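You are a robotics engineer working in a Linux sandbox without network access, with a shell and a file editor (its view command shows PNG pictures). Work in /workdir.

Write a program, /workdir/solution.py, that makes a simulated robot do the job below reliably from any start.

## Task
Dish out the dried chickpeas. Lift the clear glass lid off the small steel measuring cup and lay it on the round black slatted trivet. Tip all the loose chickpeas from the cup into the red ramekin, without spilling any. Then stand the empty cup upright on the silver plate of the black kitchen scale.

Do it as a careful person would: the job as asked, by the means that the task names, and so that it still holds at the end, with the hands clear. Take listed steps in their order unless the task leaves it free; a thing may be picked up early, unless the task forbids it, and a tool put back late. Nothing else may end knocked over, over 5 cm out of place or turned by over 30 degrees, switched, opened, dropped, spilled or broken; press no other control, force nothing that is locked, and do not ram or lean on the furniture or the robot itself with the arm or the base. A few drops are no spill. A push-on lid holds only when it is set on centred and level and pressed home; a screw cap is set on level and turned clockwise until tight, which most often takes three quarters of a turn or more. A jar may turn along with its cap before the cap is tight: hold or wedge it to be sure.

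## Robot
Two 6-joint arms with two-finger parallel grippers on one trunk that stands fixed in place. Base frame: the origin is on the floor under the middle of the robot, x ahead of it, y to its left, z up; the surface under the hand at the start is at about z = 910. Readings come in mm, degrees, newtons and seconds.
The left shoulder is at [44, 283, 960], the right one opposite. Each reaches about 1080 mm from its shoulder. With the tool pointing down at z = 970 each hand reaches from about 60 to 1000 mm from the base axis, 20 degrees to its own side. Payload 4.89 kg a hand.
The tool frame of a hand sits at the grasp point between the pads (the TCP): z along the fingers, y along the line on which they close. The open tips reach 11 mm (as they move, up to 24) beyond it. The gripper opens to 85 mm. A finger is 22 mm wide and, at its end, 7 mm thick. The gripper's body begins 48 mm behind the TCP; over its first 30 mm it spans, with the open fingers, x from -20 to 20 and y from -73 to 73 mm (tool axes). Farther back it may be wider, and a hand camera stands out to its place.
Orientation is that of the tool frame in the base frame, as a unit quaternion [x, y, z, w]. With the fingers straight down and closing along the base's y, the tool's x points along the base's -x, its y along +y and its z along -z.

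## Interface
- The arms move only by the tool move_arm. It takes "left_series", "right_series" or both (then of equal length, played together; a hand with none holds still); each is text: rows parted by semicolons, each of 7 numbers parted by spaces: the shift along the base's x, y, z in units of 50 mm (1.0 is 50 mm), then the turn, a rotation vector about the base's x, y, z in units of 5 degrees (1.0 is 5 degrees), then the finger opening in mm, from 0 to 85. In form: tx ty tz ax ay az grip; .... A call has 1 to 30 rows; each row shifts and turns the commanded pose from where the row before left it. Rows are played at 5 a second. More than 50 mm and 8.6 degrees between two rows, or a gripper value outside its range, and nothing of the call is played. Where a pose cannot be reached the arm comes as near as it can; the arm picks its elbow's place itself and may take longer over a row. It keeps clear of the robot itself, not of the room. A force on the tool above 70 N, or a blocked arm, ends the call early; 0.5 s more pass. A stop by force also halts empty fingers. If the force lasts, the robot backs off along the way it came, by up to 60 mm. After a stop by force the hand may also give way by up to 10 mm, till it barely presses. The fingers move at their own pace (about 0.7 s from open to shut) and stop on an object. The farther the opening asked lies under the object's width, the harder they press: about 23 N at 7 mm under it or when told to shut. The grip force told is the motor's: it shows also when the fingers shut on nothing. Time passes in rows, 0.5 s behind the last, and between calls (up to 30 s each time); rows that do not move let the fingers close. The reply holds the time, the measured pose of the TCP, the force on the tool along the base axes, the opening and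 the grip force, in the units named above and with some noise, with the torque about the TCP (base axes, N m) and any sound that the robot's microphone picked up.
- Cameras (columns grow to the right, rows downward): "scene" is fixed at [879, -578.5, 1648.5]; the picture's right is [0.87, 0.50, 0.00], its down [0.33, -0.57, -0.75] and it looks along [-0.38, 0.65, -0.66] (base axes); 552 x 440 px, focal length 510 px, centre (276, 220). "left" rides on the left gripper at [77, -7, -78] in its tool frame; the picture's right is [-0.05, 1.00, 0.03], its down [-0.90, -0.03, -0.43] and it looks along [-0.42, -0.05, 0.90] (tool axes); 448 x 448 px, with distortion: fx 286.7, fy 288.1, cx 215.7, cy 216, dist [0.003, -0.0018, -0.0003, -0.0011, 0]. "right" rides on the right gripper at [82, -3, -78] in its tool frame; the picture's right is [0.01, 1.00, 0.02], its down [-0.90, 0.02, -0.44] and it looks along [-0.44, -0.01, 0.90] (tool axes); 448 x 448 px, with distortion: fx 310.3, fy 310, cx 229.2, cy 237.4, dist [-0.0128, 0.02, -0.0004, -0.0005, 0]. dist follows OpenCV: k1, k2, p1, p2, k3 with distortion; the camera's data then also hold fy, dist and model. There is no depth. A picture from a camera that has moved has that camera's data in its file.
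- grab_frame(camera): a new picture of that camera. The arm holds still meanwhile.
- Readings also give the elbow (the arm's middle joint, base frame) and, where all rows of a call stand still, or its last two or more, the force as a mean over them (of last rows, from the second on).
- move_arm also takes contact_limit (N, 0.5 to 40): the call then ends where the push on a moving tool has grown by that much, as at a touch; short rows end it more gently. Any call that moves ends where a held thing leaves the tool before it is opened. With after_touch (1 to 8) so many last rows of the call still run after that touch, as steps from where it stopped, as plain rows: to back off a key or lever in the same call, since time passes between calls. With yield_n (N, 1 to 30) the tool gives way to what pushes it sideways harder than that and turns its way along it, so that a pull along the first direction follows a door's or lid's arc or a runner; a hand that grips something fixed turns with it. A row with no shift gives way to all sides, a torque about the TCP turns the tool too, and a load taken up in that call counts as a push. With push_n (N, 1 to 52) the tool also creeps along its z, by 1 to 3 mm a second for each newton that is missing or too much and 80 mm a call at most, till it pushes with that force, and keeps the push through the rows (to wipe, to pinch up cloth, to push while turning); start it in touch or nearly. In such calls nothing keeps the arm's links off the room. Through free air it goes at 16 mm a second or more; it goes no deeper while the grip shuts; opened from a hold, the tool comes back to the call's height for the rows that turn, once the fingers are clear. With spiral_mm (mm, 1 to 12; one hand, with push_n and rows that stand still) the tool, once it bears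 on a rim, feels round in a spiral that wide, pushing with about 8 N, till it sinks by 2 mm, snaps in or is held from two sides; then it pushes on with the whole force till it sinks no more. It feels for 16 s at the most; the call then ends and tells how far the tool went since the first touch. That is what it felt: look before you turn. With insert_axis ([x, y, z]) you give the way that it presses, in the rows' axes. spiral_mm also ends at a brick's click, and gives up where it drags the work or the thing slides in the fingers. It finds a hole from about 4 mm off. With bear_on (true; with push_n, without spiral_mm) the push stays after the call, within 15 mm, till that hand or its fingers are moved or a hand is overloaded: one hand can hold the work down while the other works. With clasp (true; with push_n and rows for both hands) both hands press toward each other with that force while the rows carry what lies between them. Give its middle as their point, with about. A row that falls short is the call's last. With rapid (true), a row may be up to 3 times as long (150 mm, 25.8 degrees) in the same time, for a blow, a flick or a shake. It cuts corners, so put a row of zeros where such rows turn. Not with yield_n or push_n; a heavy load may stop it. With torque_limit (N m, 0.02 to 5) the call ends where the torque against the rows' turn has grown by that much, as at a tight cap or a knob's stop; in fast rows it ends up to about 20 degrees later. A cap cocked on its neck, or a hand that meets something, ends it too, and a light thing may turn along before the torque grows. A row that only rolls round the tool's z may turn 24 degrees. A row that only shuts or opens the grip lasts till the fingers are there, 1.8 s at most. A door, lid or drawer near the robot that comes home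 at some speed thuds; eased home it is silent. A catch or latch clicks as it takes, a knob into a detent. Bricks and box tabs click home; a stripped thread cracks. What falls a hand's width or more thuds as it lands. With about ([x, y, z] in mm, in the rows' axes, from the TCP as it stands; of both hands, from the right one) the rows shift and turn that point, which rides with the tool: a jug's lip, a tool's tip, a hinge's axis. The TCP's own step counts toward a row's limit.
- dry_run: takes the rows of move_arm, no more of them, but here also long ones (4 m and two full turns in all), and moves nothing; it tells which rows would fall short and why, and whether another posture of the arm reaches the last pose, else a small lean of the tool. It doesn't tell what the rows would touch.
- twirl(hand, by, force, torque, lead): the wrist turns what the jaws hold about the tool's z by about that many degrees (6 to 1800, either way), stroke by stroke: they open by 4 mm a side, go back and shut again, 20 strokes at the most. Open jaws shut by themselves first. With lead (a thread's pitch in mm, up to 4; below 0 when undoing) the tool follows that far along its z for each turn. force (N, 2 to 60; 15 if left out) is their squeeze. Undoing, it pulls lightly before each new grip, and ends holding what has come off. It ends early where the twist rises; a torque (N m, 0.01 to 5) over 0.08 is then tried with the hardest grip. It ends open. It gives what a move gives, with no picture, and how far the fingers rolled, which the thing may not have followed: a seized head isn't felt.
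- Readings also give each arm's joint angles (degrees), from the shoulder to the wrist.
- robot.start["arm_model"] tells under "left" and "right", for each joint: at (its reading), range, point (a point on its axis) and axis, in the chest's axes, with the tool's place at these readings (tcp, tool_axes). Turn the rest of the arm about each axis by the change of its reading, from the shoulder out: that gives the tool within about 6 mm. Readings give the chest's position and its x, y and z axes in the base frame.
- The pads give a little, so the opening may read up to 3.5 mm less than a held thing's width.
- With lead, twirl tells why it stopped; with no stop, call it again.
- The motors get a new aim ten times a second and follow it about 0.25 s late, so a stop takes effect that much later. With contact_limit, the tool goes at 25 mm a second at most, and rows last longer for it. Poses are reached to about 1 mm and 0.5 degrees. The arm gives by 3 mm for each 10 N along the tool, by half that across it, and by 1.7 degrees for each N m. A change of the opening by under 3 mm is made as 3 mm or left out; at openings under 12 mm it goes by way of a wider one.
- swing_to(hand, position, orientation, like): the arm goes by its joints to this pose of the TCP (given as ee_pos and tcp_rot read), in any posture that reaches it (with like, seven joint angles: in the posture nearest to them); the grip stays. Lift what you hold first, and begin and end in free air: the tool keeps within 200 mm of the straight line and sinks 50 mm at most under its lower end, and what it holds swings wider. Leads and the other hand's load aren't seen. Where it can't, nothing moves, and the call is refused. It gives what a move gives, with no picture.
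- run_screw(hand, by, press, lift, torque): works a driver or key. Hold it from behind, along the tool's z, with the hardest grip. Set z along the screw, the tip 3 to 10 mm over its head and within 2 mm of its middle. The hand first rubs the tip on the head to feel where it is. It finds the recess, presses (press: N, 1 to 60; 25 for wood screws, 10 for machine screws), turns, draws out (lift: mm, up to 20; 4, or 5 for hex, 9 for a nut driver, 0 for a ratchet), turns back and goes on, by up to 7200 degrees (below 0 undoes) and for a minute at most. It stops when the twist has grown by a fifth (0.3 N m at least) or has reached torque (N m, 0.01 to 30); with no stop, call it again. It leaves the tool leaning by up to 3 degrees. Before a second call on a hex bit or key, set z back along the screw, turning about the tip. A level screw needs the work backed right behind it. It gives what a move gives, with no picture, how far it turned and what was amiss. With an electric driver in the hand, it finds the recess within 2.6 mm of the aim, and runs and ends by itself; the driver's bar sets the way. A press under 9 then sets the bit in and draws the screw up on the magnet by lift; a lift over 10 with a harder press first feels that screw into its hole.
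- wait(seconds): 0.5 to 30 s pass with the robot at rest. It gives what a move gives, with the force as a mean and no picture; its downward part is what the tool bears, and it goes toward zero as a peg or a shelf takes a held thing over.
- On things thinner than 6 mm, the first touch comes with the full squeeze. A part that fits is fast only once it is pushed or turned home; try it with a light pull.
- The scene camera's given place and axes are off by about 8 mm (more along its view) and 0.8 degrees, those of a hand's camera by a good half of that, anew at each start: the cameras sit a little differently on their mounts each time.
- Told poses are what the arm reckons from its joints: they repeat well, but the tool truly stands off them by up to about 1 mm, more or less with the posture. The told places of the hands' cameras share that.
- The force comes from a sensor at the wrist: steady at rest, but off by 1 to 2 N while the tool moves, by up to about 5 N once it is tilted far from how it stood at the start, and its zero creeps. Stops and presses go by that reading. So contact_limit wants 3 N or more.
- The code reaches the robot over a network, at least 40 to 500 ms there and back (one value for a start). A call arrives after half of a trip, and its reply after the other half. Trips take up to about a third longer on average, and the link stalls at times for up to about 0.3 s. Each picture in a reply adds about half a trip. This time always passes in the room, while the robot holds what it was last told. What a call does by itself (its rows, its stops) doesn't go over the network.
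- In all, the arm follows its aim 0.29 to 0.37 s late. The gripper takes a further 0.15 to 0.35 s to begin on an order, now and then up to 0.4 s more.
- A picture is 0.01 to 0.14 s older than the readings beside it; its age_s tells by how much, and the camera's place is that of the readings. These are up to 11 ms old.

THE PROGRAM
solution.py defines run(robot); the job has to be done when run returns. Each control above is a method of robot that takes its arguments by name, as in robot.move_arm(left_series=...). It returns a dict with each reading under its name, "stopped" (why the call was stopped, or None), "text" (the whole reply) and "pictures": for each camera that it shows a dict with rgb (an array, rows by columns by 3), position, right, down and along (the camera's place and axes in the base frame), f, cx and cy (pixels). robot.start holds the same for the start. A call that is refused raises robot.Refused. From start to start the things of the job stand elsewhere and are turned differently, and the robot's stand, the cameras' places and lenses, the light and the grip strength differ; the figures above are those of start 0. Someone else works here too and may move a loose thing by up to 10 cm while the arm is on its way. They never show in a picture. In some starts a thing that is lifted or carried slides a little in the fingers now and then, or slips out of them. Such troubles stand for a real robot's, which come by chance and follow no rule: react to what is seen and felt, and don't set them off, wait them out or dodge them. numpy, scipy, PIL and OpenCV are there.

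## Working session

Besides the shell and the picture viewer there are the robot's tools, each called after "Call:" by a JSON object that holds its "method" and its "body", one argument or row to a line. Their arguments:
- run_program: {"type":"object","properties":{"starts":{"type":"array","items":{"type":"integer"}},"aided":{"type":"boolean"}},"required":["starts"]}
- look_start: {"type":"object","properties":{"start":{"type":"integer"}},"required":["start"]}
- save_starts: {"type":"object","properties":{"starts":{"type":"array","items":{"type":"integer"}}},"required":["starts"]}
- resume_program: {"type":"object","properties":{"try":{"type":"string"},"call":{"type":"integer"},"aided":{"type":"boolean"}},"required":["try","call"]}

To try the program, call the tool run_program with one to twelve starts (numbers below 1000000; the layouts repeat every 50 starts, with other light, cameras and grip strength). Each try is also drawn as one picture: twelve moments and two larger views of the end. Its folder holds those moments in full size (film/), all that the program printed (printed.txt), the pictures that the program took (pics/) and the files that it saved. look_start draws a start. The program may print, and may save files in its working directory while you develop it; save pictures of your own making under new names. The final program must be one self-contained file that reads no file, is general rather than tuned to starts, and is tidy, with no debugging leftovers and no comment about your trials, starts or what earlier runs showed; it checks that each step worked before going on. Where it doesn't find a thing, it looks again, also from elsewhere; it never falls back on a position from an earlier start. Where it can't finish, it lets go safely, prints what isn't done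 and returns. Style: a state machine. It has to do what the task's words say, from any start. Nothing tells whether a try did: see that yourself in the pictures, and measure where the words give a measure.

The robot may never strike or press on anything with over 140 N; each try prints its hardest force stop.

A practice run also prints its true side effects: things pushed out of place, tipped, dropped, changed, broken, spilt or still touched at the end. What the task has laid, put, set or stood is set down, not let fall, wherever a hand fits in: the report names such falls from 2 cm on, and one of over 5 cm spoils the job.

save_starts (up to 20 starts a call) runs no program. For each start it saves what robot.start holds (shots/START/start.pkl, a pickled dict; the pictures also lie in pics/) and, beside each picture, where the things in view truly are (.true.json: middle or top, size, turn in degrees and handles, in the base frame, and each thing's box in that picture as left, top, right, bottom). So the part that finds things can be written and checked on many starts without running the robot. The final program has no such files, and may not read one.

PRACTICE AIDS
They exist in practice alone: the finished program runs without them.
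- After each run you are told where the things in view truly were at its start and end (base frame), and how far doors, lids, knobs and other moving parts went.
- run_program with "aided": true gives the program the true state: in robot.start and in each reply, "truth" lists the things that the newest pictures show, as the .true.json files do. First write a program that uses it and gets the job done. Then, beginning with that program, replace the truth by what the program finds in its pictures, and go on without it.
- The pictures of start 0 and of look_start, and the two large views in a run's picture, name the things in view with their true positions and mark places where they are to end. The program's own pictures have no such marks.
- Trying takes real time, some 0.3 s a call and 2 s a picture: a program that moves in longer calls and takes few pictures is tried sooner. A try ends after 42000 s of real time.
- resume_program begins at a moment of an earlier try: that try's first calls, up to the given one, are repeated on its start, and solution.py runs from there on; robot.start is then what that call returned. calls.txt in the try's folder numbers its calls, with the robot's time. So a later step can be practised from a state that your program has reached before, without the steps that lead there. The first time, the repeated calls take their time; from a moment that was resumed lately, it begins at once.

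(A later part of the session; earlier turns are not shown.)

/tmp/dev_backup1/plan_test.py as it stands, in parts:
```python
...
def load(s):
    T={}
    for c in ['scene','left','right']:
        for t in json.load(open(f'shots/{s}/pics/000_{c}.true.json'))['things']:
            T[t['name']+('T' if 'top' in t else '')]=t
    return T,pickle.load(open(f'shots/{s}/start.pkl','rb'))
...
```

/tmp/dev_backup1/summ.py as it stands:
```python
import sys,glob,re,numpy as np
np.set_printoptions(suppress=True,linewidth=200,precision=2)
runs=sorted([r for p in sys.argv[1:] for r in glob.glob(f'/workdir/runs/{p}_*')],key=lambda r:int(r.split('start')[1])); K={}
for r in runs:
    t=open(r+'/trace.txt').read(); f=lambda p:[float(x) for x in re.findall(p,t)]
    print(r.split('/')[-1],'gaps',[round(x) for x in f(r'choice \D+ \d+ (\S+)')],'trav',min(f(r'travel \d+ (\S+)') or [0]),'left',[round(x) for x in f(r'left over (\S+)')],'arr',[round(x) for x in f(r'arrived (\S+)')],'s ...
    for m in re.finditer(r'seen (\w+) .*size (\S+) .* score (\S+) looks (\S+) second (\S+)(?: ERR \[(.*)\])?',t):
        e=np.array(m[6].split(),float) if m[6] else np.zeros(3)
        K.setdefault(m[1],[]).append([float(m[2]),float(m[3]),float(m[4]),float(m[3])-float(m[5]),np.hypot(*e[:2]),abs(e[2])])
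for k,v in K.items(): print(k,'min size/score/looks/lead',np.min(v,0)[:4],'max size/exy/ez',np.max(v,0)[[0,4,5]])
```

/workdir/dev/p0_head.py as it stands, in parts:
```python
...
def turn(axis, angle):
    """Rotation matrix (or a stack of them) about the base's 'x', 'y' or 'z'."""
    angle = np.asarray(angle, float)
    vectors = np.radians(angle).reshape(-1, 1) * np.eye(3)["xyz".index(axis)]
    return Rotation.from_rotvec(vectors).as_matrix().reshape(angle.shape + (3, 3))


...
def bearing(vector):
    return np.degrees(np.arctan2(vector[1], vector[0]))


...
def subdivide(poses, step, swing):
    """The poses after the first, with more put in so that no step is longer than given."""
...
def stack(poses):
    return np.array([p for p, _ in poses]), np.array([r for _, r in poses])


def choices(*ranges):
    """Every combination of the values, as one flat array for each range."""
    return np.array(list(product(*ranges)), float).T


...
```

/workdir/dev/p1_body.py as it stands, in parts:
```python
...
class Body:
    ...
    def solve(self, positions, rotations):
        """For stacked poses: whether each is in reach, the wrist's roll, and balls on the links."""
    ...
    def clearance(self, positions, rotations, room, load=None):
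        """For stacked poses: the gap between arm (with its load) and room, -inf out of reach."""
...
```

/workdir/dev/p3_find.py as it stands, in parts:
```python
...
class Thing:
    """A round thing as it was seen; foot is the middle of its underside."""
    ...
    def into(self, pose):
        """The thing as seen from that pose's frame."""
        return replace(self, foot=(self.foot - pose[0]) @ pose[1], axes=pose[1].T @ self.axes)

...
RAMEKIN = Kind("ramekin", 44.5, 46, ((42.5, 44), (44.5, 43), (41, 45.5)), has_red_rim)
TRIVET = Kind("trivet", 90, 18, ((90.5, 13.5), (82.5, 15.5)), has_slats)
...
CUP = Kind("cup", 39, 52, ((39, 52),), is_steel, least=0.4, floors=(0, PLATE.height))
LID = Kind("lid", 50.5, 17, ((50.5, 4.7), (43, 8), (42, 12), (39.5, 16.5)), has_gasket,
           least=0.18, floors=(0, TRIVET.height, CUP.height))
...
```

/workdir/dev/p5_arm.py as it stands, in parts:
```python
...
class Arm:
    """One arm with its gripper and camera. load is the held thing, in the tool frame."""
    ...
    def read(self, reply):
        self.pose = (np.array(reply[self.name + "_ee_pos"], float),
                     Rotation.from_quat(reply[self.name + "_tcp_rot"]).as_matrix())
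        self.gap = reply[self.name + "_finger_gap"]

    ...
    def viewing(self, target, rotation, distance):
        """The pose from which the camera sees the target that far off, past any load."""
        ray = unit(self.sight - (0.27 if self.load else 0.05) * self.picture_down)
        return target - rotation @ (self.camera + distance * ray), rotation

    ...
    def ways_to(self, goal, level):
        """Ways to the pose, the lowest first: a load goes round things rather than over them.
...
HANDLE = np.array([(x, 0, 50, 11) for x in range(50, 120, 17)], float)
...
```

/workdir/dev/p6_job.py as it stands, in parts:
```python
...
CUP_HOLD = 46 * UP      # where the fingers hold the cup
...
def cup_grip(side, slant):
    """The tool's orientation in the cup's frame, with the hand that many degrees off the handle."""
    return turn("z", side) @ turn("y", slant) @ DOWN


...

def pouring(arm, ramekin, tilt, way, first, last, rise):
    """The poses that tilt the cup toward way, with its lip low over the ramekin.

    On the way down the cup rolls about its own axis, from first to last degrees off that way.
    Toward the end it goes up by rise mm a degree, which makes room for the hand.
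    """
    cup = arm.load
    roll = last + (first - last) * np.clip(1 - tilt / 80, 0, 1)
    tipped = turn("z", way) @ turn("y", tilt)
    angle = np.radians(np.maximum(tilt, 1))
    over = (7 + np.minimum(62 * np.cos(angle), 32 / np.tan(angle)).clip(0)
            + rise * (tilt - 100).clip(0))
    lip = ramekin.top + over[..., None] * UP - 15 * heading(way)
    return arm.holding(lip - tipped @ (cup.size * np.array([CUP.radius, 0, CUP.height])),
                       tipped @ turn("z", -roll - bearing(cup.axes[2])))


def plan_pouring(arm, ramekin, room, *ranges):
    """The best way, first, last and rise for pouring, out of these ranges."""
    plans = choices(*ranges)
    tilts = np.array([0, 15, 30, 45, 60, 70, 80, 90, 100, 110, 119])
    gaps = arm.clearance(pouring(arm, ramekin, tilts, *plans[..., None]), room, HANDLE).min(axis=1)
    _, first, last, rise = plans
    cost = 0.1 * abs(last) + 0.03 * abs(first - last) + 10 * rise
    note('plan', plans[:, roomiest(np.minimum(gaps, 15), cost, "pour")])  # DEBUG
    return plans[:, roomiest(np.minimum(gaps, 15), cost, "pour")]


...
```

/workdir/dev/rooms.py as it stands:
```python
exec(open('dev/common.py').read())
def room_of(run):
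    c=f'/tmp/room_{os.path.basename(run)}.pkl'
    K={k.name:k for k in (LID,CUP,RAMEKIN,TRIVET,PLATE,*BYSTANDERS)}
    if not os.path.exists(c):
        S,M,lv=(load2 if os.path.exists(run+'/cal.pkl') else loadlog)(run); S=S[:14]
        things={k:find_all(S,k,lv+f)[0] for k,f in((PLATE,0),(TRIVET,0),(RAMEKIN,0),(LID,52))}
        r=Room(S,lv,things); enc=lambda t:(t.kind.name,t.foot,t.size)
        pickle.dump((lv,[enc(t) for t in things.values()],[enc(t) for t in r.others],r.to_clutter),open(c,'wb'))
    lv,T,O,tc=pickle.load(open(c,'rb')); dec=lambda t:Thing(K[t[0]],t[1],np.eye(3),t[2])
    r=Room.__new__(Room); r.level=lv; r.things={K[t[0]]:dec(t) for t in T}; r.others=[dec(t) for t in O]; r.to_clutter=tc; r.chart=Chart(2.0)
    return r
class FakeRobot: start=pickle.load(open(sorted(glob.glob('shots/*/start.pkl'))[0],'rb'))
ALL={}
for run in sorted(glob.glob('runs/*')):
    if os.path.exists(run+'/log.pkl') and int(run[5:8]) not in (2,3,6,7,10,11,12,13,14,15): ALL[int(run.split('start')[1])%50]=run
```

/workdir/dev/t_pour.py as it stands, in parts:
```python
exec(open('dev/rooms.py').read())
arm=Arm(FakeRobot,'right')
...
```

View /workdir/v/a.png

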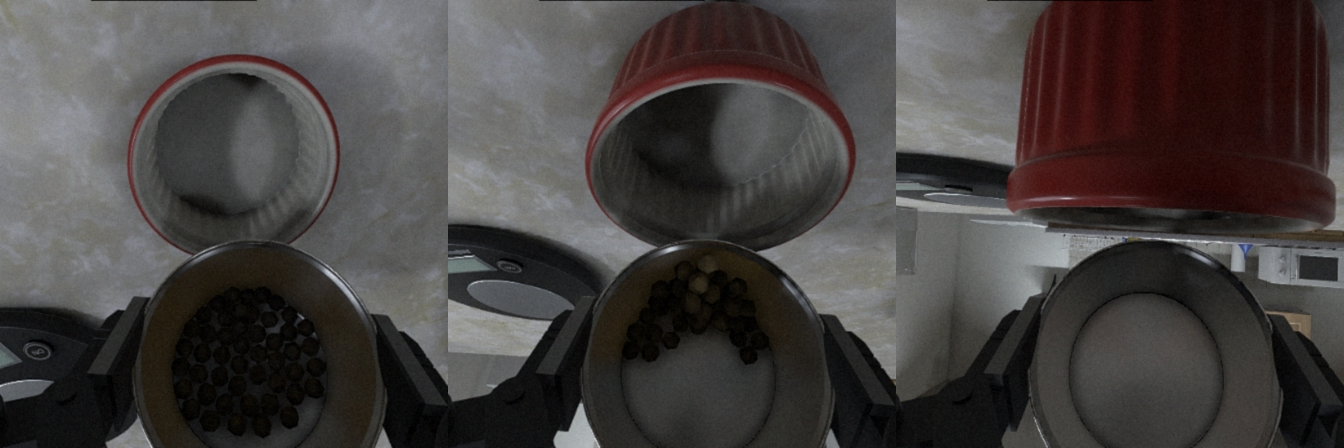

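Call:
{"method": "run_program", "body": {
  "starts": [19,11,58,59,60,63,50,62],
  "aided": true
}}

```text
start 19: the program ran to its end; ended at 155 s after 83 calls; force stops 0; side effects: none; picture: runs/017_start19/film.png
truly, at the start (base frame, mm): glass jar lid middle [482.0, 5.0, 979.0], turned -89.0 degrees; trivet top [512.0, 229.0, 936.0], turned -66.0 degrees; measuring cup middle [483.0, -37.0, 944.0], turned -89.0 degrees; ramekin middle [840.0, 90.0, 941.0], turned 10.0 degrees; scale plate top [922.0, -60.0, 938.0], turned -91.0 degrees; coconut oil bowl middle [503.0, -235.0, 952.0], turned -89.0 degrees; ribbed glass bowl middle [633.0, -93.0, 963.0], turned -145.0 degrees; coconut oil lump middle [493.0, -223.0, 931.0]; trivet middle [512.0, 229.0, 927.0], turned -66.0 degrees; coconut oil lump middle [526.0, -244.0, 931.0]; coconut oil lump middle [488.0, -255.0, 929.0]; lavender bottle cap middle [549.0, -314.0, 979.0], turned -70.0 degrees; coconut oil lump middle [516.0, -260.0, 930.0]; hot plate dial middle [696.0, 341.0, 986.0], turned to 0.0 degrees (shut 0.0, open 165.0); lavender oil bottle middle [549.0, -314.0, 950.0], turned -70.0 degrees; tea tree bottle cap middle [556.0, -371.0, 979.0], turned -129.0 degrees
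truly, at the end (base frame, mm): glass jar lid middle [514.0, 228.0, 945.0], turned -89.0 degrees; trivet top [512.0, 229.0, 936.0], turned -66.0 degrees; measuring cup middle [790.0, -198.0, 944.0], turned -62.0 degrees; ramekin middle [840.0, 90.0, 941.0], turned 10.0 degrees; scale plate top [922.0, -60.0, 938.0], turned -91.0 degrees; pot holder middle [498.0, 521.0, 924.0], turned -111.0 degrees; teaspoon middle [444.0, -656.0, 925.0], turned 71.0 degrees; tea tree bottle cap middle [556.0, -371.0, 979.0], turned -129.0 degrees; spoon middle [511.0, -623.0, 927.0], turned 84.0 degrees; lavender bottle cap middle [549.0, -314.0, 979.0], turned -70.0 degrees; tea tree oil bottle middle [556.0, -371.0, 950.0], turned -129.0 degrees; timer dial middle [610.0, -672.0, 966.0], turned to 0.0 degrees (shut 0.0, open 355.0)
truly, parts that move: hot plate dial turns from 0 (shut) to 165 (open) degrees: 0 at the start, 0 to 0 on the way, 0 at the end; scale tare button slides from 0 (shut) to 2 (open) mm: -0 at the start, -0 to -0 on the way, -0 at the end; scale power button slides from 0 (shut) to 2 (open) mm: -0 at the start, -0 to -0 on the way, -0 at the end; timer dial turns from 0 (shut) to 355 (open) degrees: 0 at the start, 0 to 0 on the way, 0 at the end
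pour: the right arm finds no free way
pour: the right arm finds no free way
pour: the right arm finds no free way
pour: the right arm finds no free way
pour: the right arm finds no free way
pour: the right arm finds no free way
Not done: tipping the chickpeas into the ramekin; standing the cup on the scale.

start 11: the program ran to its end; ended at 195 s after 86 calls; force stops 0; side effects: none; picture: runs/017_start11/film.png
truly, at the start (base frame, mm): glass jar lid middle [453.0, 40.0, 975.0], turned -85.0 degrees; trivet top [460.0, 268.0, 932.0], turned -173.0 degrees; measuring cup middle [457.0, -2.0, 940.0], turned -85.0 degrees; ramekin middle [693.0, 168.0, 937.0], turned -136.0 degrees; scale plate top [873.0, -2.0, 934.0], turned -75.0 degrees; coconut oil bowl middle [487.0, -198.0, 949.0], turned -85.0 degrees; lavender bottle cap middle [537.0, -275.0, 975.0], turned -67.0 degrees; coconut oil lump middle [476.0, -186.0, 927.0]; coconut oil lump middle [511.0, -206.0, 927.0]; coconut oil lump middle [473.0, -219.0, 925.0]; coconut oil lump middle [501.0, -223.0, 926.0]; ribbed glass bowl middle [636.0, -92.0, 959.0], turned -56.0 degrees; lavender oil bottle middle [537.0, -275.0, 946.0], turned -67.0 degrees; tea tree bottle cap middle [528.0, -331.0, 975.0], turned -104.0 degrees; shea butter bowl middle [630.0, -252.0, 949.0], turned -75.0 degrees; tea tree oil bottle middle [528.0, -331.0, 946.0], turned -104.0 degrees
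truly, at the end (base frame, mm): glass jar lid middle [464.0, 266.0, 941.0], turned -80.0 degrees; trivet top [460.0, 268.0, 932.0], turned -173.0 degrees; measuring cup middle [564.0, 105.0, 940.0], turned -49.0 degrees; ramekin middle [693.0, 168.0, 937.0], turned -136.0 degrees; scale plate top [873.0, -2.0, 934.0], turned -75.0 degrees; pot holder middle [451.0, 564.0, 920.0], turned -115.0 degrees; teaspoon middle [450.0, -622.0, 921.0], turned 75.0 degrees; spoon middle [512.0, -561.0, 923.0], turned 84.0 degrees; tea tree bottle cap middle [528.0, -331.0, 975.0], turned -104.0 degrees; tea tree oil bottle middle [528.0, -331.0, 946.0], turned -104.0 degrees; timer dial middle [616.0, -629.0, 962.0], turned to 0.0 degrees (shut 0.0, open 355.0); lavender bottle cap middle [537.0, -275.0, 975.0], turned -67.0 degrees
truly, parts that move: scale power button slides from 0 (shut) to 2 (open) mm: -0 at the start, -0 to -0 on the way, -0 at the end; scale tare button slides from 0 (shut) to 2 (open) mm: -0 at the start, -0 to -0 on the way, -0 at the end; timer dial turns from 0 (shut) to 355 (open) degrees: 0 at the start, 0 to 0 on the way, 0 at the end; hot plate dial turns from 0 (shut) to 165 (open) degrees: 0 at the start, 0 to 0 on the way, 0 at the end
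lay_lid: the lid slipped out of the fingers
pour: the right arm finds no free way
pour: the right arm finds no free way
pour: the right arm finds no free way
pour: the right arm finds no free way
pour: the right arm finds no free way
pour: the right arm finds no free way
Not done: tipping the chickpeas into the ramekin; standing the cup on the scale.

start 58: the program ran to its end; ended at 158 s after 82 calls; force stops 0; side effects: none; picture: runs/017_start58/film.png
truly, at the start (base frame, mm): glass jar lid middle [422.0, -34.0, 968.0], turned -84.0 degrees; trivet top [400.0, 160.0, 925.0], turned -177.0 degrees; measuring cup middle [426.0, -76.0, 933.0], turned -84.0 degrees; ramekin middle [581.0, 88.0, 930.0], turned 42.0 degrees; scale plate top [846.0, -63.0, 927.0], turned -74.0 degrees; coconut oil bowl middle [463.0, -271.0, 942.0], turned -84.0 degrees; lavender bottle cap middle [515.0, -347.0, 968.0], turned -65.0 degrees; coconut oil lump middle [451.0, -260.0, 920.0]; trivet middle [400.0, 160.0, 916.0], turned -177.0 degrees; coconut oil lump middle [449.0, -292.0, 918.0]; coconut oil lump middle [486.0, -279.0, 920.0]; tea tree bottle cap middle [493.0, -393.0, 968.0], turned -126.0 degrees; coconut oil lump middle [477.0, -295.0, 919.0]; ribbed glass bowl middle [599.0, -158.0, 952.0], turned -59.0 degrees; hot plate dial middle [607.0, 318.0, 975.0], turned to 0.0 degrees (shut 0.0, open 165.0); lavender oil bottle middle [515.0, -347.0, 939.0], turned -65.0 degrees
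truly, at the end (base frame, mm): glass jar lid middle [400.0, 161.0, 934.0], turned -84.0 degrees; trivet top [400.0, 160.0, 925.0], turned -177.0 degrees; measuring cup middle [473.0, -15.0, 933.0], turned -56.0 degrees; ramekin middle [581.0, 88.0, 930.0], turned 42.0 degrees; scale plate top [846.0, -63.0, 927.0], turned -74.0 degrees; tea tree bottle cap middle [493.0, -393.0, 968.0], turned -126.0 degrees; pot holder middle [401.0, 443.0, 913.0], turned -61.0 degrees; lavender bottle cap middle [515.0, -347.0, 968.0], turned -65.0 degrees; tea tree oil bottle middle [493.0, -393.0, 939.0], turned -126.0 degrees; teaspoon middle [439.0, -696.0, 914.0], turned 76.0 degrees; spoon middle [514.0, -629.0, 916.0], turned 61.0 degrees; lavender oil bottle middle [515.0, -347.0, 939.0], turned -65.0 degrees; coconut oil bowl middle [463.0, -271.0, 942.0], turned -84.0 degrees; coconut oil lump middle [449.0, -292.0, 918.0]
truly, parts that move: hot plate dial turns from 0 (shut) to 165 (open) degrees: 0 at the start, 0 to 0 on the way, 0 at the end; scale power button slides from 0 (shut) to 2 (open) mm: -0 at the start, -0 to -0 on the way, -0 at the end; scale tare button slides from 0 (shut) to 2 (open) mm: -0 at the start, -0 to -0 on the way, -0 at the end; top island chest drawer slides from 0 (shut) to 475 (open) mm: 0 at the start, 0 to 0 on the way, 0 at the end
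pour: the right arm finds no free way
pour: the right arm finds no free way
pour: the right arm finds no free way
pour: the right arm finds no free way
pour: the right arm finds no free way
pour: the right arm finds no free way
Not done: tipping the chickpeas into the ramekin; standing the cup on the scale.

start 59: the program ran to its end; ended at 185 s after 82 calls; force stops 0; side effects: none; picture: runs/017_start59/film.png
truly, at the start (base frame, mm): glass jar lid middle [405.0, 12.0, 965.0], turned -87.0 degrees; trivet top [424.0, 234.0, 923.0], turned -121.0 degrees; measuring cup middle [407.0, -30.0, 931.0], turned -87.0 degrees; ramekin middle [635.0, 174.0, 928.0], turned 78.0 degrees; scale plate top [844.0, -73.0, 925.0], turned -85.0 degrees; coconut oil bowl middle [432.0, -227.0, 939.0], turned -87.0 degrees; ribbed glass bowl middle [569.0, -89.0, 950.0], turned -119.0 degrees; coconut oil lump middle [421.0, -215.0, 918.0]; trivet middle [424.0, 234.0, 914.0], turned -121.0 degrees; coconut oil lump middle [417.0, -247.0, 916.0]; coconut oil lump middle [455.0, -236.0, 918.0]; coconut oil lump middle [445.0, -252.0, 917.0]; lavender bottle cap middle [436.0, -338.0, 966.0], turned -36.0 degrees; tea tree bottle cap middle [493.0, -360.0, 966.0], turned -79.0 degrees; lavender oil bottle middle [436.0, -338.0, 937.0], turned -36.0 degrees; shea butter bowl middle [574.0, -285.0, 939.0], turned -77.0 degrees
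truly, at the end (base frame, mm): glass jar lid middle [424.0, 235.0, 931.0], turned -87.0 degrees; trivet top [424.0, 234.0, 923.0], turned -121.0 degrees; measuring cup middle [713.0, 44.0, 931.0], turned -53.0 degrees; ramekin middle [635.0, 174.0, 928.0], turned 78.0 degrees; scale plate top [844.0, -73.0, 925.0], turned -85.0 degrees; lavender bottle cap middle [436.0, -338.0, 966.0], turned -36.0 degrees; pot holder middle [420.0, 504.0, 911.0], turned -77.0 degrees; tea tree bottle cap middle [493.0, -360.0, 966.0], turned -79.0 degrees; spoon middle [449.0, -592.0, 914.0], turned 92.0 degrees; teaspoon middle [382.0, -650.0, 912.0], turned 73.0 degrees; lavender oil bottle middle [436.0, -338.0, 937.0], turned -36.0 degrees; timer dial middle [548.0, -662.0, 953.0], turned to 0.0 degrees (shut 0.0, open 355.0); tea tree oil bottle middle [493.0, -360.0, 937.0], turned -79.0 degrees; lotion jar lid middle [620.0, -579.0, 952.0], turned -78.0 degrees; kitchen timer middle [548.0, -662.0, 922.0], turned -102.0 degrees
truly, parts that move: scale tare button slides from 0 (shut) to 2 (open) mm: -0 at the start, -0 to -0 on the way, -0 at the end; scale power button slides from 0 (shut) to 2 (open) mm: -0 at the start, -0 to -0 on the way, -0 at the end; timer dial turns from 0 (shut) to 355 (open) degrees: 0 at the start, 0 to 0 on the way, 0 at the end; hot plate dial turns from 0 (shut) to 165 (open) degrees: 0 at the start, 0 to 0 on the way, 0 at the end
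pour: the right arm finds no free way
pour: the right arm finds no free way
pour: the right arm finds no free way
pour: the right arm finds no free way
pour: the right arm finds no free way
pour: the right arm finds no free way
Not done: tipping the chickpeas into the ramekin; standing the cup on the scale.

start 60: the program ran to its end; ended at 152 s after 82 calls; force stops 0; side effects: none; picture: runs/017_start60/film.png
truly, at the start (base frame, mm): glass jar lid middle [489.0, 32.0, 977.0], turned -84.0 degrees; trivet top [438.0, 241.0, 934.0], turned -83.0 degrees; measuring cup middle [494.0, -10.0, 942.0], turned -84.0 degrees; ramekin middle [665.0, 142.0, 939.0], turned 161.0 degrees; scale plate top [914.0, -30.0, 936.0], turned -85.0 degrees; tea tree bottle cap middle [558.0, -330.0, 977.0], turned -98.0 degrees; lavender bottle cap middle [584.0, -280.0, 977.0], turned -65.0 degrees; coconut oil bowl middle [531.0, -205.0, 951.0], turned -84.0 degrees; tea tree oil bottle middle [558.0, -330.0, 948.0], turned -98.0 degrees; lavender oil bottle middle [584.0, -280.0, 948.0], turned -65.0 degrees; coconut oil lump middle [518.0, -226.0, 927.0]; coconut oil lump middle [546.0, -229.0, 928.0]; coconut oil lump middle [555.0, -212.0, 929.0]; coconut oil lump middle [520.0, -194.0, 929.0]; shea butter bowl middle [676.0, -254.0, 951.0], turned -74.0 degrees; shea butter lump middle [663.0, -262.0, 930.0]
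truly, at the end (base frame, mm): glass jar lid middle [440.0, 241.0, 943.0], turned -84.0 degrees; trivet top [438.0, 241.0, 934.0], turned -83.0 degrees; measuring cup middle [570.0, 73.0, 942.0], turned -53.0 degrees; ramekin middle [665.0, 142.0, 939.0], turned 161.0 degrees; scale plate top [914.0, -30.0, 936.0], turned -85.0 degrees; pot holder middle [445.0, 511.0, 922.0], turned -79.0 degrees; teaspoon middle [507.0, -609.0, 923.0], turned 71.0 degrees; tea tree bottle cap middle [558.0, -330.0, 977.0], turned -98.0 degrees
truly, parts that move: scale tare button slides from 0 (shut) to 2 (open) mm: -0 at the start, -0 to -0 on the way, -0 at the end; scale power button slides from 0 (shut) to 2 (open) mm: -0 at the start, -0 to -0 on the way, -0 at the end; hot plate dial turns from 0 (shut) to 165 (open) degrees: 0 at the start, 0 to 0 on the way, 0 at the end
pour: the right arm finds no free way
pour: the right arm finds no free way
pour: the right arm finds no free way
pour: the right arm finds no free way
pour: the right arm finds no free way
pour: the right arm finds no free way
Not done: tipping the chickpeas into the ramekin; standing the cup on the scale.

start 63: the program ran to its end; ended at 171 s after 83 calls; force stops 0; side effects: none; picture: runs/017_start63/film.png
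truly, at the start (base frame, mm): glass jar lid middle [429.0, 34.0, 964.0], turned -86.0 degrees; trivet top [429.0, 203.0, 921.0], turned -3.0 degrees; measuring cup middle [432.0, -9.0, 929.0], turned -86.0 degrees; ramekin middle [643.0, 70.0, 926.0], turned -37.0 degrees; scale plate top [874.0, -56.0, 923.0], turned -95.0 degrees; coconut oil bowl middle [462.0, -205.0, 938.0], turned -86.0 degrees; coconut oil lump middle [451.0, -193.0, 916.0]; coconut oil lump middle [448.0, -225.0, 914.0]; ribbed glass bowl middle [561.0, -47.0, 948.0], turned -48.0 degrees; lavender bottle cap middle [462.0, -320.0, 964.0], turned -17.0 degrees; coconut oil lump middle [485.0, -213.0, 916.0]; coconut oil lump middle [476.0, -229.0, 915.0]; lavender oil bottle middle [462.0, -320.0, 935.0], turned -17.0 degrees; shea butter bowl middle [605.0, -259.0, 938.0], turned -76.0 degrees; trivet middle [429.0, 203.0, 912.0], turned -3.0 degrees; shea butter lump middle [591.0, -267.0, 917.0]
truly, at the end (base frame, mm): glass jar lid middle [430.0, 203.0, 930.0], turned -81.0 degrees; trivet top [429.0, 203.0, 921.0], turned -3.0 degrees; measuring cup middle [738.0, -119.0, 929.0], turned -11.0 degrees; ramekin middle [643.0, 70.0, 926.0], turned -37.0 degrees; scale plate top [874.0, -56.0, 923.0], turned -95.0 degrees; scale tare button middle [796.0, -97.0, 923.0], slid to -0.0 (shut 0.0, open 2.0); scale power button middle [805.0, -3.0, 923.0], slid to -0.0 (shut 0.0, open 2.0); ribbed glass bowl middle [563.0, -47.0, 948.0], turned -49.0 degrees; shea butter lump middle [623.0, -249.0, 918.0]; shea butter lump middle [606.0, -233.0, 913.0]; kitchen scale middle [852.0, -54.0, 913.0], turned -95.0 degrees; shea butter bowl middle [605.0, -259.0, 938.0], turned -76.0 degrees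; shea butter lump middle [604.0, -248.0, 913.0]; shea butter lump middle [588.0, -244.0, 914.0]; shea butter lump middle [591.0, -267.0, 917.0]; coconut oil bowl middle [462.0, -205.0, 938.0], turned -86.0 degrees
truly, parts that move: scale tare button slides from 0 (shut) to 2 (open) mm: -0 at the start, -0 to -0 on the way, -0 at the end; scale power button slides from 0 (shut) to 2 (open) mm: -0 at the start, -0 to -0 on the way, -0 at the end; timer dial turns from 0 (shut) to 355 (open) degrees: 0 at the start, 0 to 0 on the way, 0 at the end; hot plate dial turns from 0 (shut) to 165 (open) degrees: 0 at the start, 0 to 0 on the way, 0 at the end; top island chest drawer slides from 0 (shut) to 475 (open) mm: 0 at the start, 0 to 0 on the way, 0 at the end
pour: the right arm finds no free way
pour: the right arm finds no free way
pour: the right arm finds no free way
pour: the right arm finds no free way
pour: the right arm finds no free way
pour: the right arm finds no free way
Not done: tipping the chickpeas into the ramekin; standing the cup on the scale.

start 50: the program ran to its end; ended at 206 s after 95 calls; force stops 0; side effects: none; picture: runs/017_start50/film.png
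truly, at the start (base frame, mm): glass jar lid middle [420.0, 16.0, 971.0], turned -86.0 degrees; trivet top [414.0, 167.0, 928.0], turned -171.0 degrees; measuring cup middle [423.0, -26.0, 936.0], turned -86.0 degrees; ramekin middle [676.0, 144.0, 933.0], turned 147.0 degrees; scale plate top [848.0, -45.0, 930.0], turned -87.0 degrees; hot plate dial middle [621.0, 361.0, 978.0], turned to 0.0 degrees (shut 0.0, open 165.0); trivet middle [414.0, 167.0, 919.0], turned -171.0 degrees; coconut oil bowl middle [451.0, -222.0, 944.0], turned -86.0 degrees; shallow saucepan middle [701.0, 474.0, 1027.0], turned 134.0 degrees; pot holder middle [409.0, 457.0, 916.0], turned -87.0 degrees; coconut oil lump middle [440.0, -210.0, 923.0]; ribbed glass bowl middle [554.0, -79.0, 955.0], turned -42.0 degrees; coconut oil lump middle [437.0, -243.0, 921.0]; coconut oil lump middle [475.0, -231.0, 923.0]; lavender bottle cap middle [466.0, -346.0, 971.0], turned -124.0 degrees; electric hot plate middle [711.0, 417.0, 946.0], turned -86.0 degrees
truly, at the end (base frame, mm): glass jar lid middle [416.0, 167.0, 937.0], turned -86.0 degrees; trivet top [414.0, 167.0, 928.0], turned -171.0 degrees; measuring cup middle [855.0, 90.0, 936.0], turned -66.0 degrees; ramekin middle [676.0, 144.0, 933.0], turned 147.0 degrees; scale plate top [848.0, -45.0, 930.0], turned -87.0 degrees; tea tree bottle cap middle [500.0, -391.0, 971.0], turned -70.0 degrees; lavender bottle cap middle [466.0, -346.0, 971.0], turned -124.0 degrees; pot holder middle [409.0, 457.0, 916.0], turned -87.0 degrees; teaspoon middle [398.0, -632.0, 917.0], turned 80.0 degrees; spoon middle [475.0, -611.0, 919.0], turned 73.0 degrees; tea tree oil bottle middle [500.0, -391.0, 942.0], turned -70.0 degrees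; lavender oil bottle middle [466.0, -346.0, 942.0], turned -124.0 degrees; timer dial middle [575.0, -655.0, 958.0], turned to 0.0 degrees (shut 0.0, open 355.0); hot plate dial middle [621.0, 361.0, 978.0], turned to 0.0 degrees (shut 0.0, open 165.0)
truly, parts that move: hot plate dial turns from 0 (shut) to 165 (open) degrees: 0 at the start, 0 to 0 on the way, 0 at the end; scale tare button slides from 0 (shut) to 2 (open) mm: -0 at the start, -0 to -0 on the way, -0 at the end; scale power button slides from 0 (shut) to 2 (open) mm: -0 at the start, -0 to -0 on the way, -0 at the end; timer dial turns from 0 (shut) to 355 (open) degrees: 0 at the start, 0 to 0 on the way, 0 at the end
take_lid: the lid slipped out of the fingers
pour: the right arm finds no free way
pour: the right arm finds no free way
pour: the right arm finds no free way
pour: the right arm finds no free way
pour: the right arm finds no free way
pour: the right arm finds no free way
Not done: tipping the chickpeas into the ramekin; standing the cup on the scale.

start 62: the program ran to its end; ended at 151 s after 82 calls; force stops 0; side effects: none; picture: runs/017_start62/film.png
truly, at the start (base frame, mm): glass jar lid middle [417.0, -15.0, 970.0], turned -90.0 degrees; trivet top [461.0, 262.0, 927.0], turned -177.0 degrees; measuring cup middle [417.0, -57.0, 935.0], turned -90.0 degrees; ramekin middle [618.0, 147.0, 932.0], turned 91.0 degrees; scale plate top [856.0, -91.0, 929.0], turned -75.0 degrees; ribbed glass bowl middle [598.0, -152.0, 954.0], turned -79.0 degrees; coconut oil bowl middle [432.0, -256.0, 944.0], turned -90.0 degrees; hot plate dial middle [640.0, 315.0, 977.0], turned to 0.0 degrees (shut 0.0, open 165.0); trivet middle [461.0, 262.0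, 918.0], turned -177.0 degrees; coconut oil lump middle [422.0, -243.0, 922.0]; lavender bottle cap middle [476.0, -336.0, 970.0], turned -71.0 degrees; coconut oil lump middle [455.0, -265.0, 922.0]; coconut oil lump middle [417.0, -275.0, 920.0]; coconut oil lump middle [444.0, -281.0, 921.0]; lavender oil bottle middle [476.0, -336.0, 941.0], turned -71.0 degrees; shea butter bowl middle [571.0, -321.0, 944.0], turned -80.0 degrees
truly, at the end (base frame, mm): glass jar lid middle [462.0, 261.0, 936.0], turned -90.0 degrees; trivet top [461.0, 262.0, 927.0], turned -177.0 degrees; measuring cup middle [528.0, 36.0, 935.0], turned -50.0 degrees; ramekin middle [618.0, 147.0, 932.0], turned 91.0 degrees; scale plate top [856.0, -91.0, 929.0], turned -75.0 degrees; tea tree bottle cap middle [441.0, -394.0, 970.0], turned -142.0 degrees; tea tree oil bottle middle [441.0, -394.0, 941.0], turned -142.0 degrees; lavender bottle cap middle [476.0, -336.0, 970.0], turned -71.0 degrees; pot holder middle [464.0, 497.0, 915.0], turned -90.0 degrees; teaspoon middle [362.0, -675.0, 916.0], turned 70.0 degrees; spoon middle [450.0, -641.0, 918.0], turned 92.0 degrees; timer dial middle [527.0, -695.0, 957.0], turned to 0.0 degrees (shut 0.0, open 355.0); lavender oil bottle middle [476.0, -336.0, 941.0], turned -71.0 degrees; lotion jar lid middle [617.0, -574.0, 956.0], turned -70.0 degrees; kitchen timer middle [527.0, -695.0, 926.0], turned -105.0 degrees; coconut oil bowl middle [432.0, -256.0, 944.0], turned -90.0 degrees
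truly, parts that move: hot plate dial turns from 0 (shut) to 165 (open) degrees: 0 at the start, 0 to 0 on the way, 0 at the end; scale power button slides from 0 (shut) to 2 (open) mm: -0 at the start, -0 to -0 on the way, -0 at the end; scale tare button slides from 0 (shut) to 2 (open) mm: -0 at the start, -0 to -0 on the way, -0 at the end; timer dial turns from 0 (shut) to 355 (open) degrees: 0 at the start, 0 to 0 on the way, 0 at the end; top island chest drawer slides from 0 (shut) to 475 (open) mm: 0 at the start, 0 to 0 on the way, 0 at the end
pour: the right arm finds no free way
pour: the right arm finds no free way
pour: the right arm finds no free way
pour: the right arm finds no free way
pour: the right arm finds no free way
pour: the right arm finds no free way
Not done: tipping the chickpeas into the ramekin; standing the cup on the scale.
```

```bash
cd /workdir && python dev/summ.py 017 | cut -c1-320; for r in runs/017*; do echo $r $(grep -h "^plan" $r/trace.txt); done
```

```text
017_start11 gaps [11, 30, 14, 14, 13, 13, 12, 12, 11, 11, 10, 10, 12, 12, 24] trav 15.19 left [] arr [] set [0.3] oth plss ['the lid slipped out of the fingers', 'the right arm finds no free way', 'the right arm finds no free way', 'the right arm finds no free way', 'the right arm finds no free way', 'the right arm fin
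017_start19 gaps [9, 13, 15, 15, 15, 15, 15, 15, 15, 15, 15, 15, 15, 15, 24] trav 17.26 left [] arr [] set [-0.9, -0.1] oth spsl ['the right arm finds no free way', 'the right arm finds no free way', 'the right arm finds no free way', 'the right arm finds no free way', 'the right arm finds no free way', 'the right arm 
017_start50 gaps [11, 10, 0, 14, 14, 14, 14, 15, 15, 14, 14, 14, 14, 15, 15, 24] trav 15.14 left [] arr [] set [0.4, 2.8] oth splss ['the lid slipped out of the fingers', 'the right arm finds no free way', 'the right arm finds no free way', 'the right arm finds no free way', 'the right arm finds no free way', 'the righ
017_start58 gaps [11, 27, 15, 15, 15, 15, 15, 15, 15, 15, 15, 15, 15, 15, 24] trav 15.52 left [] arr [] set [0.9, 3.4] oth plss ['the right arm finds no free way', 'the right arm finds no free way', 'the right arm finds no free way', 'the right arm finds no free way', 'the right arm finds no free way', 'the right arm f
017_start59 gaps [8, 12, 15, 15, 13, 13, 13, 13, 11, 11, 14, 14, 13, 13, 24] trav 15.25 left [] arr [] set [-1.4, 0.5] oth spls ['the right arm finds no free way', 'the right arm finds no free way', 'the right arm finds no free way', 'the right arm finds no free way', 'the right arm finds no free way', 'the right arm f
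017_start60 gaps [11, 26, 15, 15, 15, 15, 15, 15, 15, 15, 15, 15, 15, 15, 24] trav 15.23 left [] arr [] set [1.3, 0.6] oth spls ['the right arm finds no free way', 'the right arm finds no free way', 'the right arm finds no free way', 'the right arm finds no free way', 'the right arm finds no free way', 'the right arm f
017_start62 gaps [10, 26, 15, 15, 15, 15, 15, 15, 15, 15, 15, 15, 15, 15, 24] trav 15.22 left [] arr [] set [0.2, -0.3] oth psls ['the right arm finds no free way', 'the right arm finds no free way', 'the right arm finds no free way', 'the right arm finds no free way', 'the right arm finds no free way', 'the right arm 
017_start63 gaps [10, -5, 13, 13, 13, 13, 13, 13, 13, 13, 13, 13, 12, 12, 24] trav 14.98 left [] arr [] set [7.6, -0.2] oth plsss ['the right arm finds no free way', 'the right arm finds no free way', 'the right arm finds no free way', 'the right arm finds no free way', 'the right arm finds no free way', 'the right arm
confirm {'lid': (0.91, 1.02), 'trivet': (0.95, 2.41), 'cup': (0.97, 1.27)}
lid min size/score/looks/lead [0.98 0.25 3.42 0.06] max size/exy/ez [1.   1.92 1.2 ]
trivet min size/score/looks/lead [1.   0.41 1.1  0.41] max size/exy/ez [1.01 1.81 1.2 ]
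cup min size/score/looks/lead [0.99 0.59 1.22 0.15] max size/exy/ez [1.01 1.3  1.1 ]
ramekin min size/score/looks/lead [0.99 0.47 1.44 0.47] max size/exy/ez [1.03 2.97 1.4 ]
runs/017_start11 plan [290. -60. 0. 0.] plan [290. -60. 0. 0.] plan [290. -60. 0. 0.] plan [290. -60. 0. 0.] plan [290. -60. 0. 0.] plan [290. -60. 0. 0.]
runs/017_start19 plan [290. -60. -15. 1.] plan [290. -60. -15. 1.] plan [290. -60. -15. 1.] plan [290. -60. -15. 1.] plan [290. -60. -15. 1.] plan [290. -60. -15. 1.]
runs/017_start50 plan [290. -60. 0. 0.] plan [290. -60. 0. 0.] plan [290. -60. 0. 0.] plan [290. -60. 0. 0.] plan [290. -60. 0. 0.] plan [290. -60. 0. 0.]
runs/017_start58 plan [290. 0. 0. 0.] plan [290. 0. 0. 0.] plan [290. 0. 0. 0.] plan [290. 0. 0. 0.] plan [290. 0. 0. 0.] plan [290. 0. 0. 0.]
runs/017_start59 plan [290. -60. 0. 0.] plan [290. -60. 0. 0.] plan [290. -60. 0. 0.] plan [290. -60. 0. 0.] plan [290. -60. 0. 0.] plan [290. -60. 0. 0.]
runs/017_start60 plan [290. -60. 0. 0.] plan [290. -60. 0. 0.] plan [290. -60. 0. 0.] plan [290. -60. 0. 0.] plan [290. -60. 0. 0.] plan [290. -60. 0. 0.]
runs/017_start62 plan [320. -30. 0. 0.] plan [320. -30. 0. 0.] plan [320. -30. 0. 0.] plan [320. -30. 0. 0.] plan [320. -30. 0. 0.] plan [320. -30. 0. 0.]
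runs/017_start63 plan [310. -30. 15. 0.] plan [310. -30. 15. 0.] plan [310. -30. 15. 0.] plan [310. -30. 15. 0.] plan [310. -30. 15. 0.] plan [310. -30. 15. 0.]
```

```bash
cd /workdir && cat > /tmp/t.py <<'E'
exec(open('dev/rooms.py').read())
arm=Arm(FakeRobot,'right'); room=room_of(ALL[0])
room.things[LID]=Thing(LID,room.things[TRIVET].top,np.eye(3))
arm.load=Thing(CUP,np.zeros(3),np.eye(3)).into((CUP_HOLD,cup_grip(-20,53)))
r=room.things[RAMEKIN]; ax=arm.load.axes
arm.pose=arm.viewing(r.top,turn("z",70-bearing(ax[2]))@ax.T,205)
P=pouring(arm,r,np.array([0,15,30,45,60,70,80,90,100,110,119]),290,-60,0,0)
print(arm.body.solve(*P)[1],P[1][:,:,2])
way=next(arm.ways_to((P[0][0],P[1][0]),room.level)); S=stack(way[:1]+subdivide(way,12,5))
print(arm.clearance(S,room),arm.body.solve(*S)[1])
E
python /tmp/t.py; grep -A3 "STATE pour" runs/017_start50/trace.txt | head -5
```

```text
[-136.3  -116.2  -100.57  -89.68  -83.18  -81.27  -81.54  -84.38  -87.52  -91.35  -96.2 ] [[ 0.79 -0.14 -0.6 ]
 [ 0.68 -0.13 -0.72]
 [ 0.54 -0.07 -0.84]
 [ 0.36  0.04 -0.93]
 [ 0.15  0.2  -0.97]
 [-0.    0.31 -0.95]
 [-0.16  0.43 -0.89]
 [-0.21  0.57 -0.8 ]
 [-0.25  0.69 -0.68]
 [-0.29  0.79 -0.54]
 [-0.31  0.86 -0.41]]
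[ -0.84 -10.03 -10.94  -9.5   -8.07  -6.63   -inf   -inf   -inf   -inf   7.36   8.8   10.24  11.68  13.11  14.55  15.99] [ 138.13  145.25  151.69  157.56  162.95  167.99  172.76  177.36 -178.14 -173.66 -169.11 -164.44 -159.55 -154.38 -148.83 -142.83 -136.3 ]
STATE pour
travel 5 15.14 mid [530.  67. 125.]
  r 169.70 17 [ 642.   20. 1024.] err 0.28 gap 79.30 F [-0.7, 2.7, -0.6]  inhand [-40.8  12.6 -18.8] tilt 2  
  shot 28 held [-0.8 -0.3  7.4] [-2.7  0.2] 0.36
--
```

```bash
cd /workdir && cat > dev/t_pour.py <<'E'
exec(open('dev/rooms.py').read())
import inspect
src=open('dev/p6_job.py').read(); src=src[src.index('def pouring'):src.index('def plan_pouring')]
exec(src.replace('def pouring','def pouring60').replace('tilt / 80','tilt / 60'))
arm=Arm(FakeRobot,'right')
tilts=np.array([0,10,20,30,40,50,60,70,80,90,100,110,119])
P=choices(range(70,361,10),range(0,271,30),range(-45,46,15),(0,)); ways,firsts,lasts,_=P
for n,run in sorted(ALL.items()):
    room=room_of(run)
    room.things[LID]=Thing(LID,room.things[TRIVET].top,np.eye(3)); out=[]
    for side in (-32,32):
      arm.load=Thing(CUP,np.zeros(3),np.eye(3)).into((CUP_HOLD,cup_grip(side,53)))
      for fn in (pouring,pouring60):
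        poses=fn(arm,room.things[RAMEKIN],tilts,*P[...,None]); g=arm.clearance(poses,room,HANDLE).min(axis=1)
        g[arm.body.solve(poses[0][:,0],poses[1][:,0])[1]<0]=-99
        b=np.argmax(g-0.01*abs(firsts-lasts)); out.append('%4.0f (%4d %4d %3d)'%(g[b],ways[b],firsts[b],lasts[b]))
    print('%2d'%n,room.things[RAMEKIN].foot[:2].round(),*out)
E
python dev/t_pour.py
```

```text
 0 [676. 145.]  -22 ( 190   90 -15)  -30 ( 180   90   0)  -22 ( 190   90 -15)  -30 ( 180   90   0)
 1 [673.  67.]    9 ( 170   60   0)    9 ( 170   60   0)    9 ( 170   60   0)    9 ( 170   60   0)
 2 [721.  58.]    8 ( 200  120 -15)    8 ( 200  150 -15)    8 ( 200  120 -15)    8 ( 200  150 -15)
 3 [686.  37.]    7 ( 180   60 -15)    7 ( 180   60 -15)    7 ( 180   60 -15)    7 ( 180   60 -15)
 4 [622. 104.]    6 ( 210   90   0)    6 ( 210   90   0)    6 ( 210   90   0)    6 ( 210   90   0)
 5 [821. 159.]   16 ( 160   90  15)    2 ( 160   90  30)   16 ( 160   90  15)    2 ( 160   90  30)
 6 [516. 116.]    2 ( 280  150  30)    2 ( 280  210  30)    2 ( 280  150  30)    2 ( 280  210  30)
 7 [648.  32.]    7 ( 170   30   0)    7 ( 170   30   0)    7 ( 170   30   0)    7 ( 170   30   0)
 8 [580.  89.]   10 ( 260  120  30)   10 ( 260  150  30)   10 ( 260  120  30)   10 ( 260  150  30)
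 9 [636. 176.]    2 ( 200   90 -15)    1 ( 160   30  30)    2 ( 200   90 -15)    1 ( 160   30  30)
10 [663. 142.]   -6 ( 210  120   0)   -6 ( 210  150   0)   -6 ( 210  120   0)   -6 ( 210  150   0)
11 [692. 169.]   18 ( 180   90   0)   17 ( 170   60  15)   18 ( 180   90   0)   17 ( 170   60  15)
12 [618. 149.]    9 ( 220  120 -15)    9 ( 220  150 -15)    9 ( 220  120 -15)    9 ( 220  150 -15)
13 [643.  72.]  -17 ( 190   60   0)  -17 ( 190   60   0)  -17 ( 190   60   0)  -17 ( 190   60   0)
14 [647. -76.]   19 (  80    0   0)   19 (  80    0   0)   18 (  70   30  15)   18 (  70   30  15)
15 [639.  58.]   -3 ( 150   30  30)   -3 ( 150   30  30)   -3 ( 150   30  30)   -3 ( 150   30  30)
16 [790. -34.]   18 ( 160   60   0)   18 ( 160   60   0)   18 ( 160   60   0)   18 ( 160   60   0)
17 [730.  67.]   -8 ( 180   90 -15)   -8 ( 180  120 -15)   -8 ( 180   90 -15)   -8 ( 180  120 -15)
18 [615.  98.]    7 ( 260  180  30)   -6 ( 190   60  15)    7 ( 260  180  30)   -6 ( 190   60  15)
19 [839.  90.]  -34 ( 170  120   0)  -46 ( 140   60  45)  -34 ( 170  120   0)  -46 ( 140   60  45)
```

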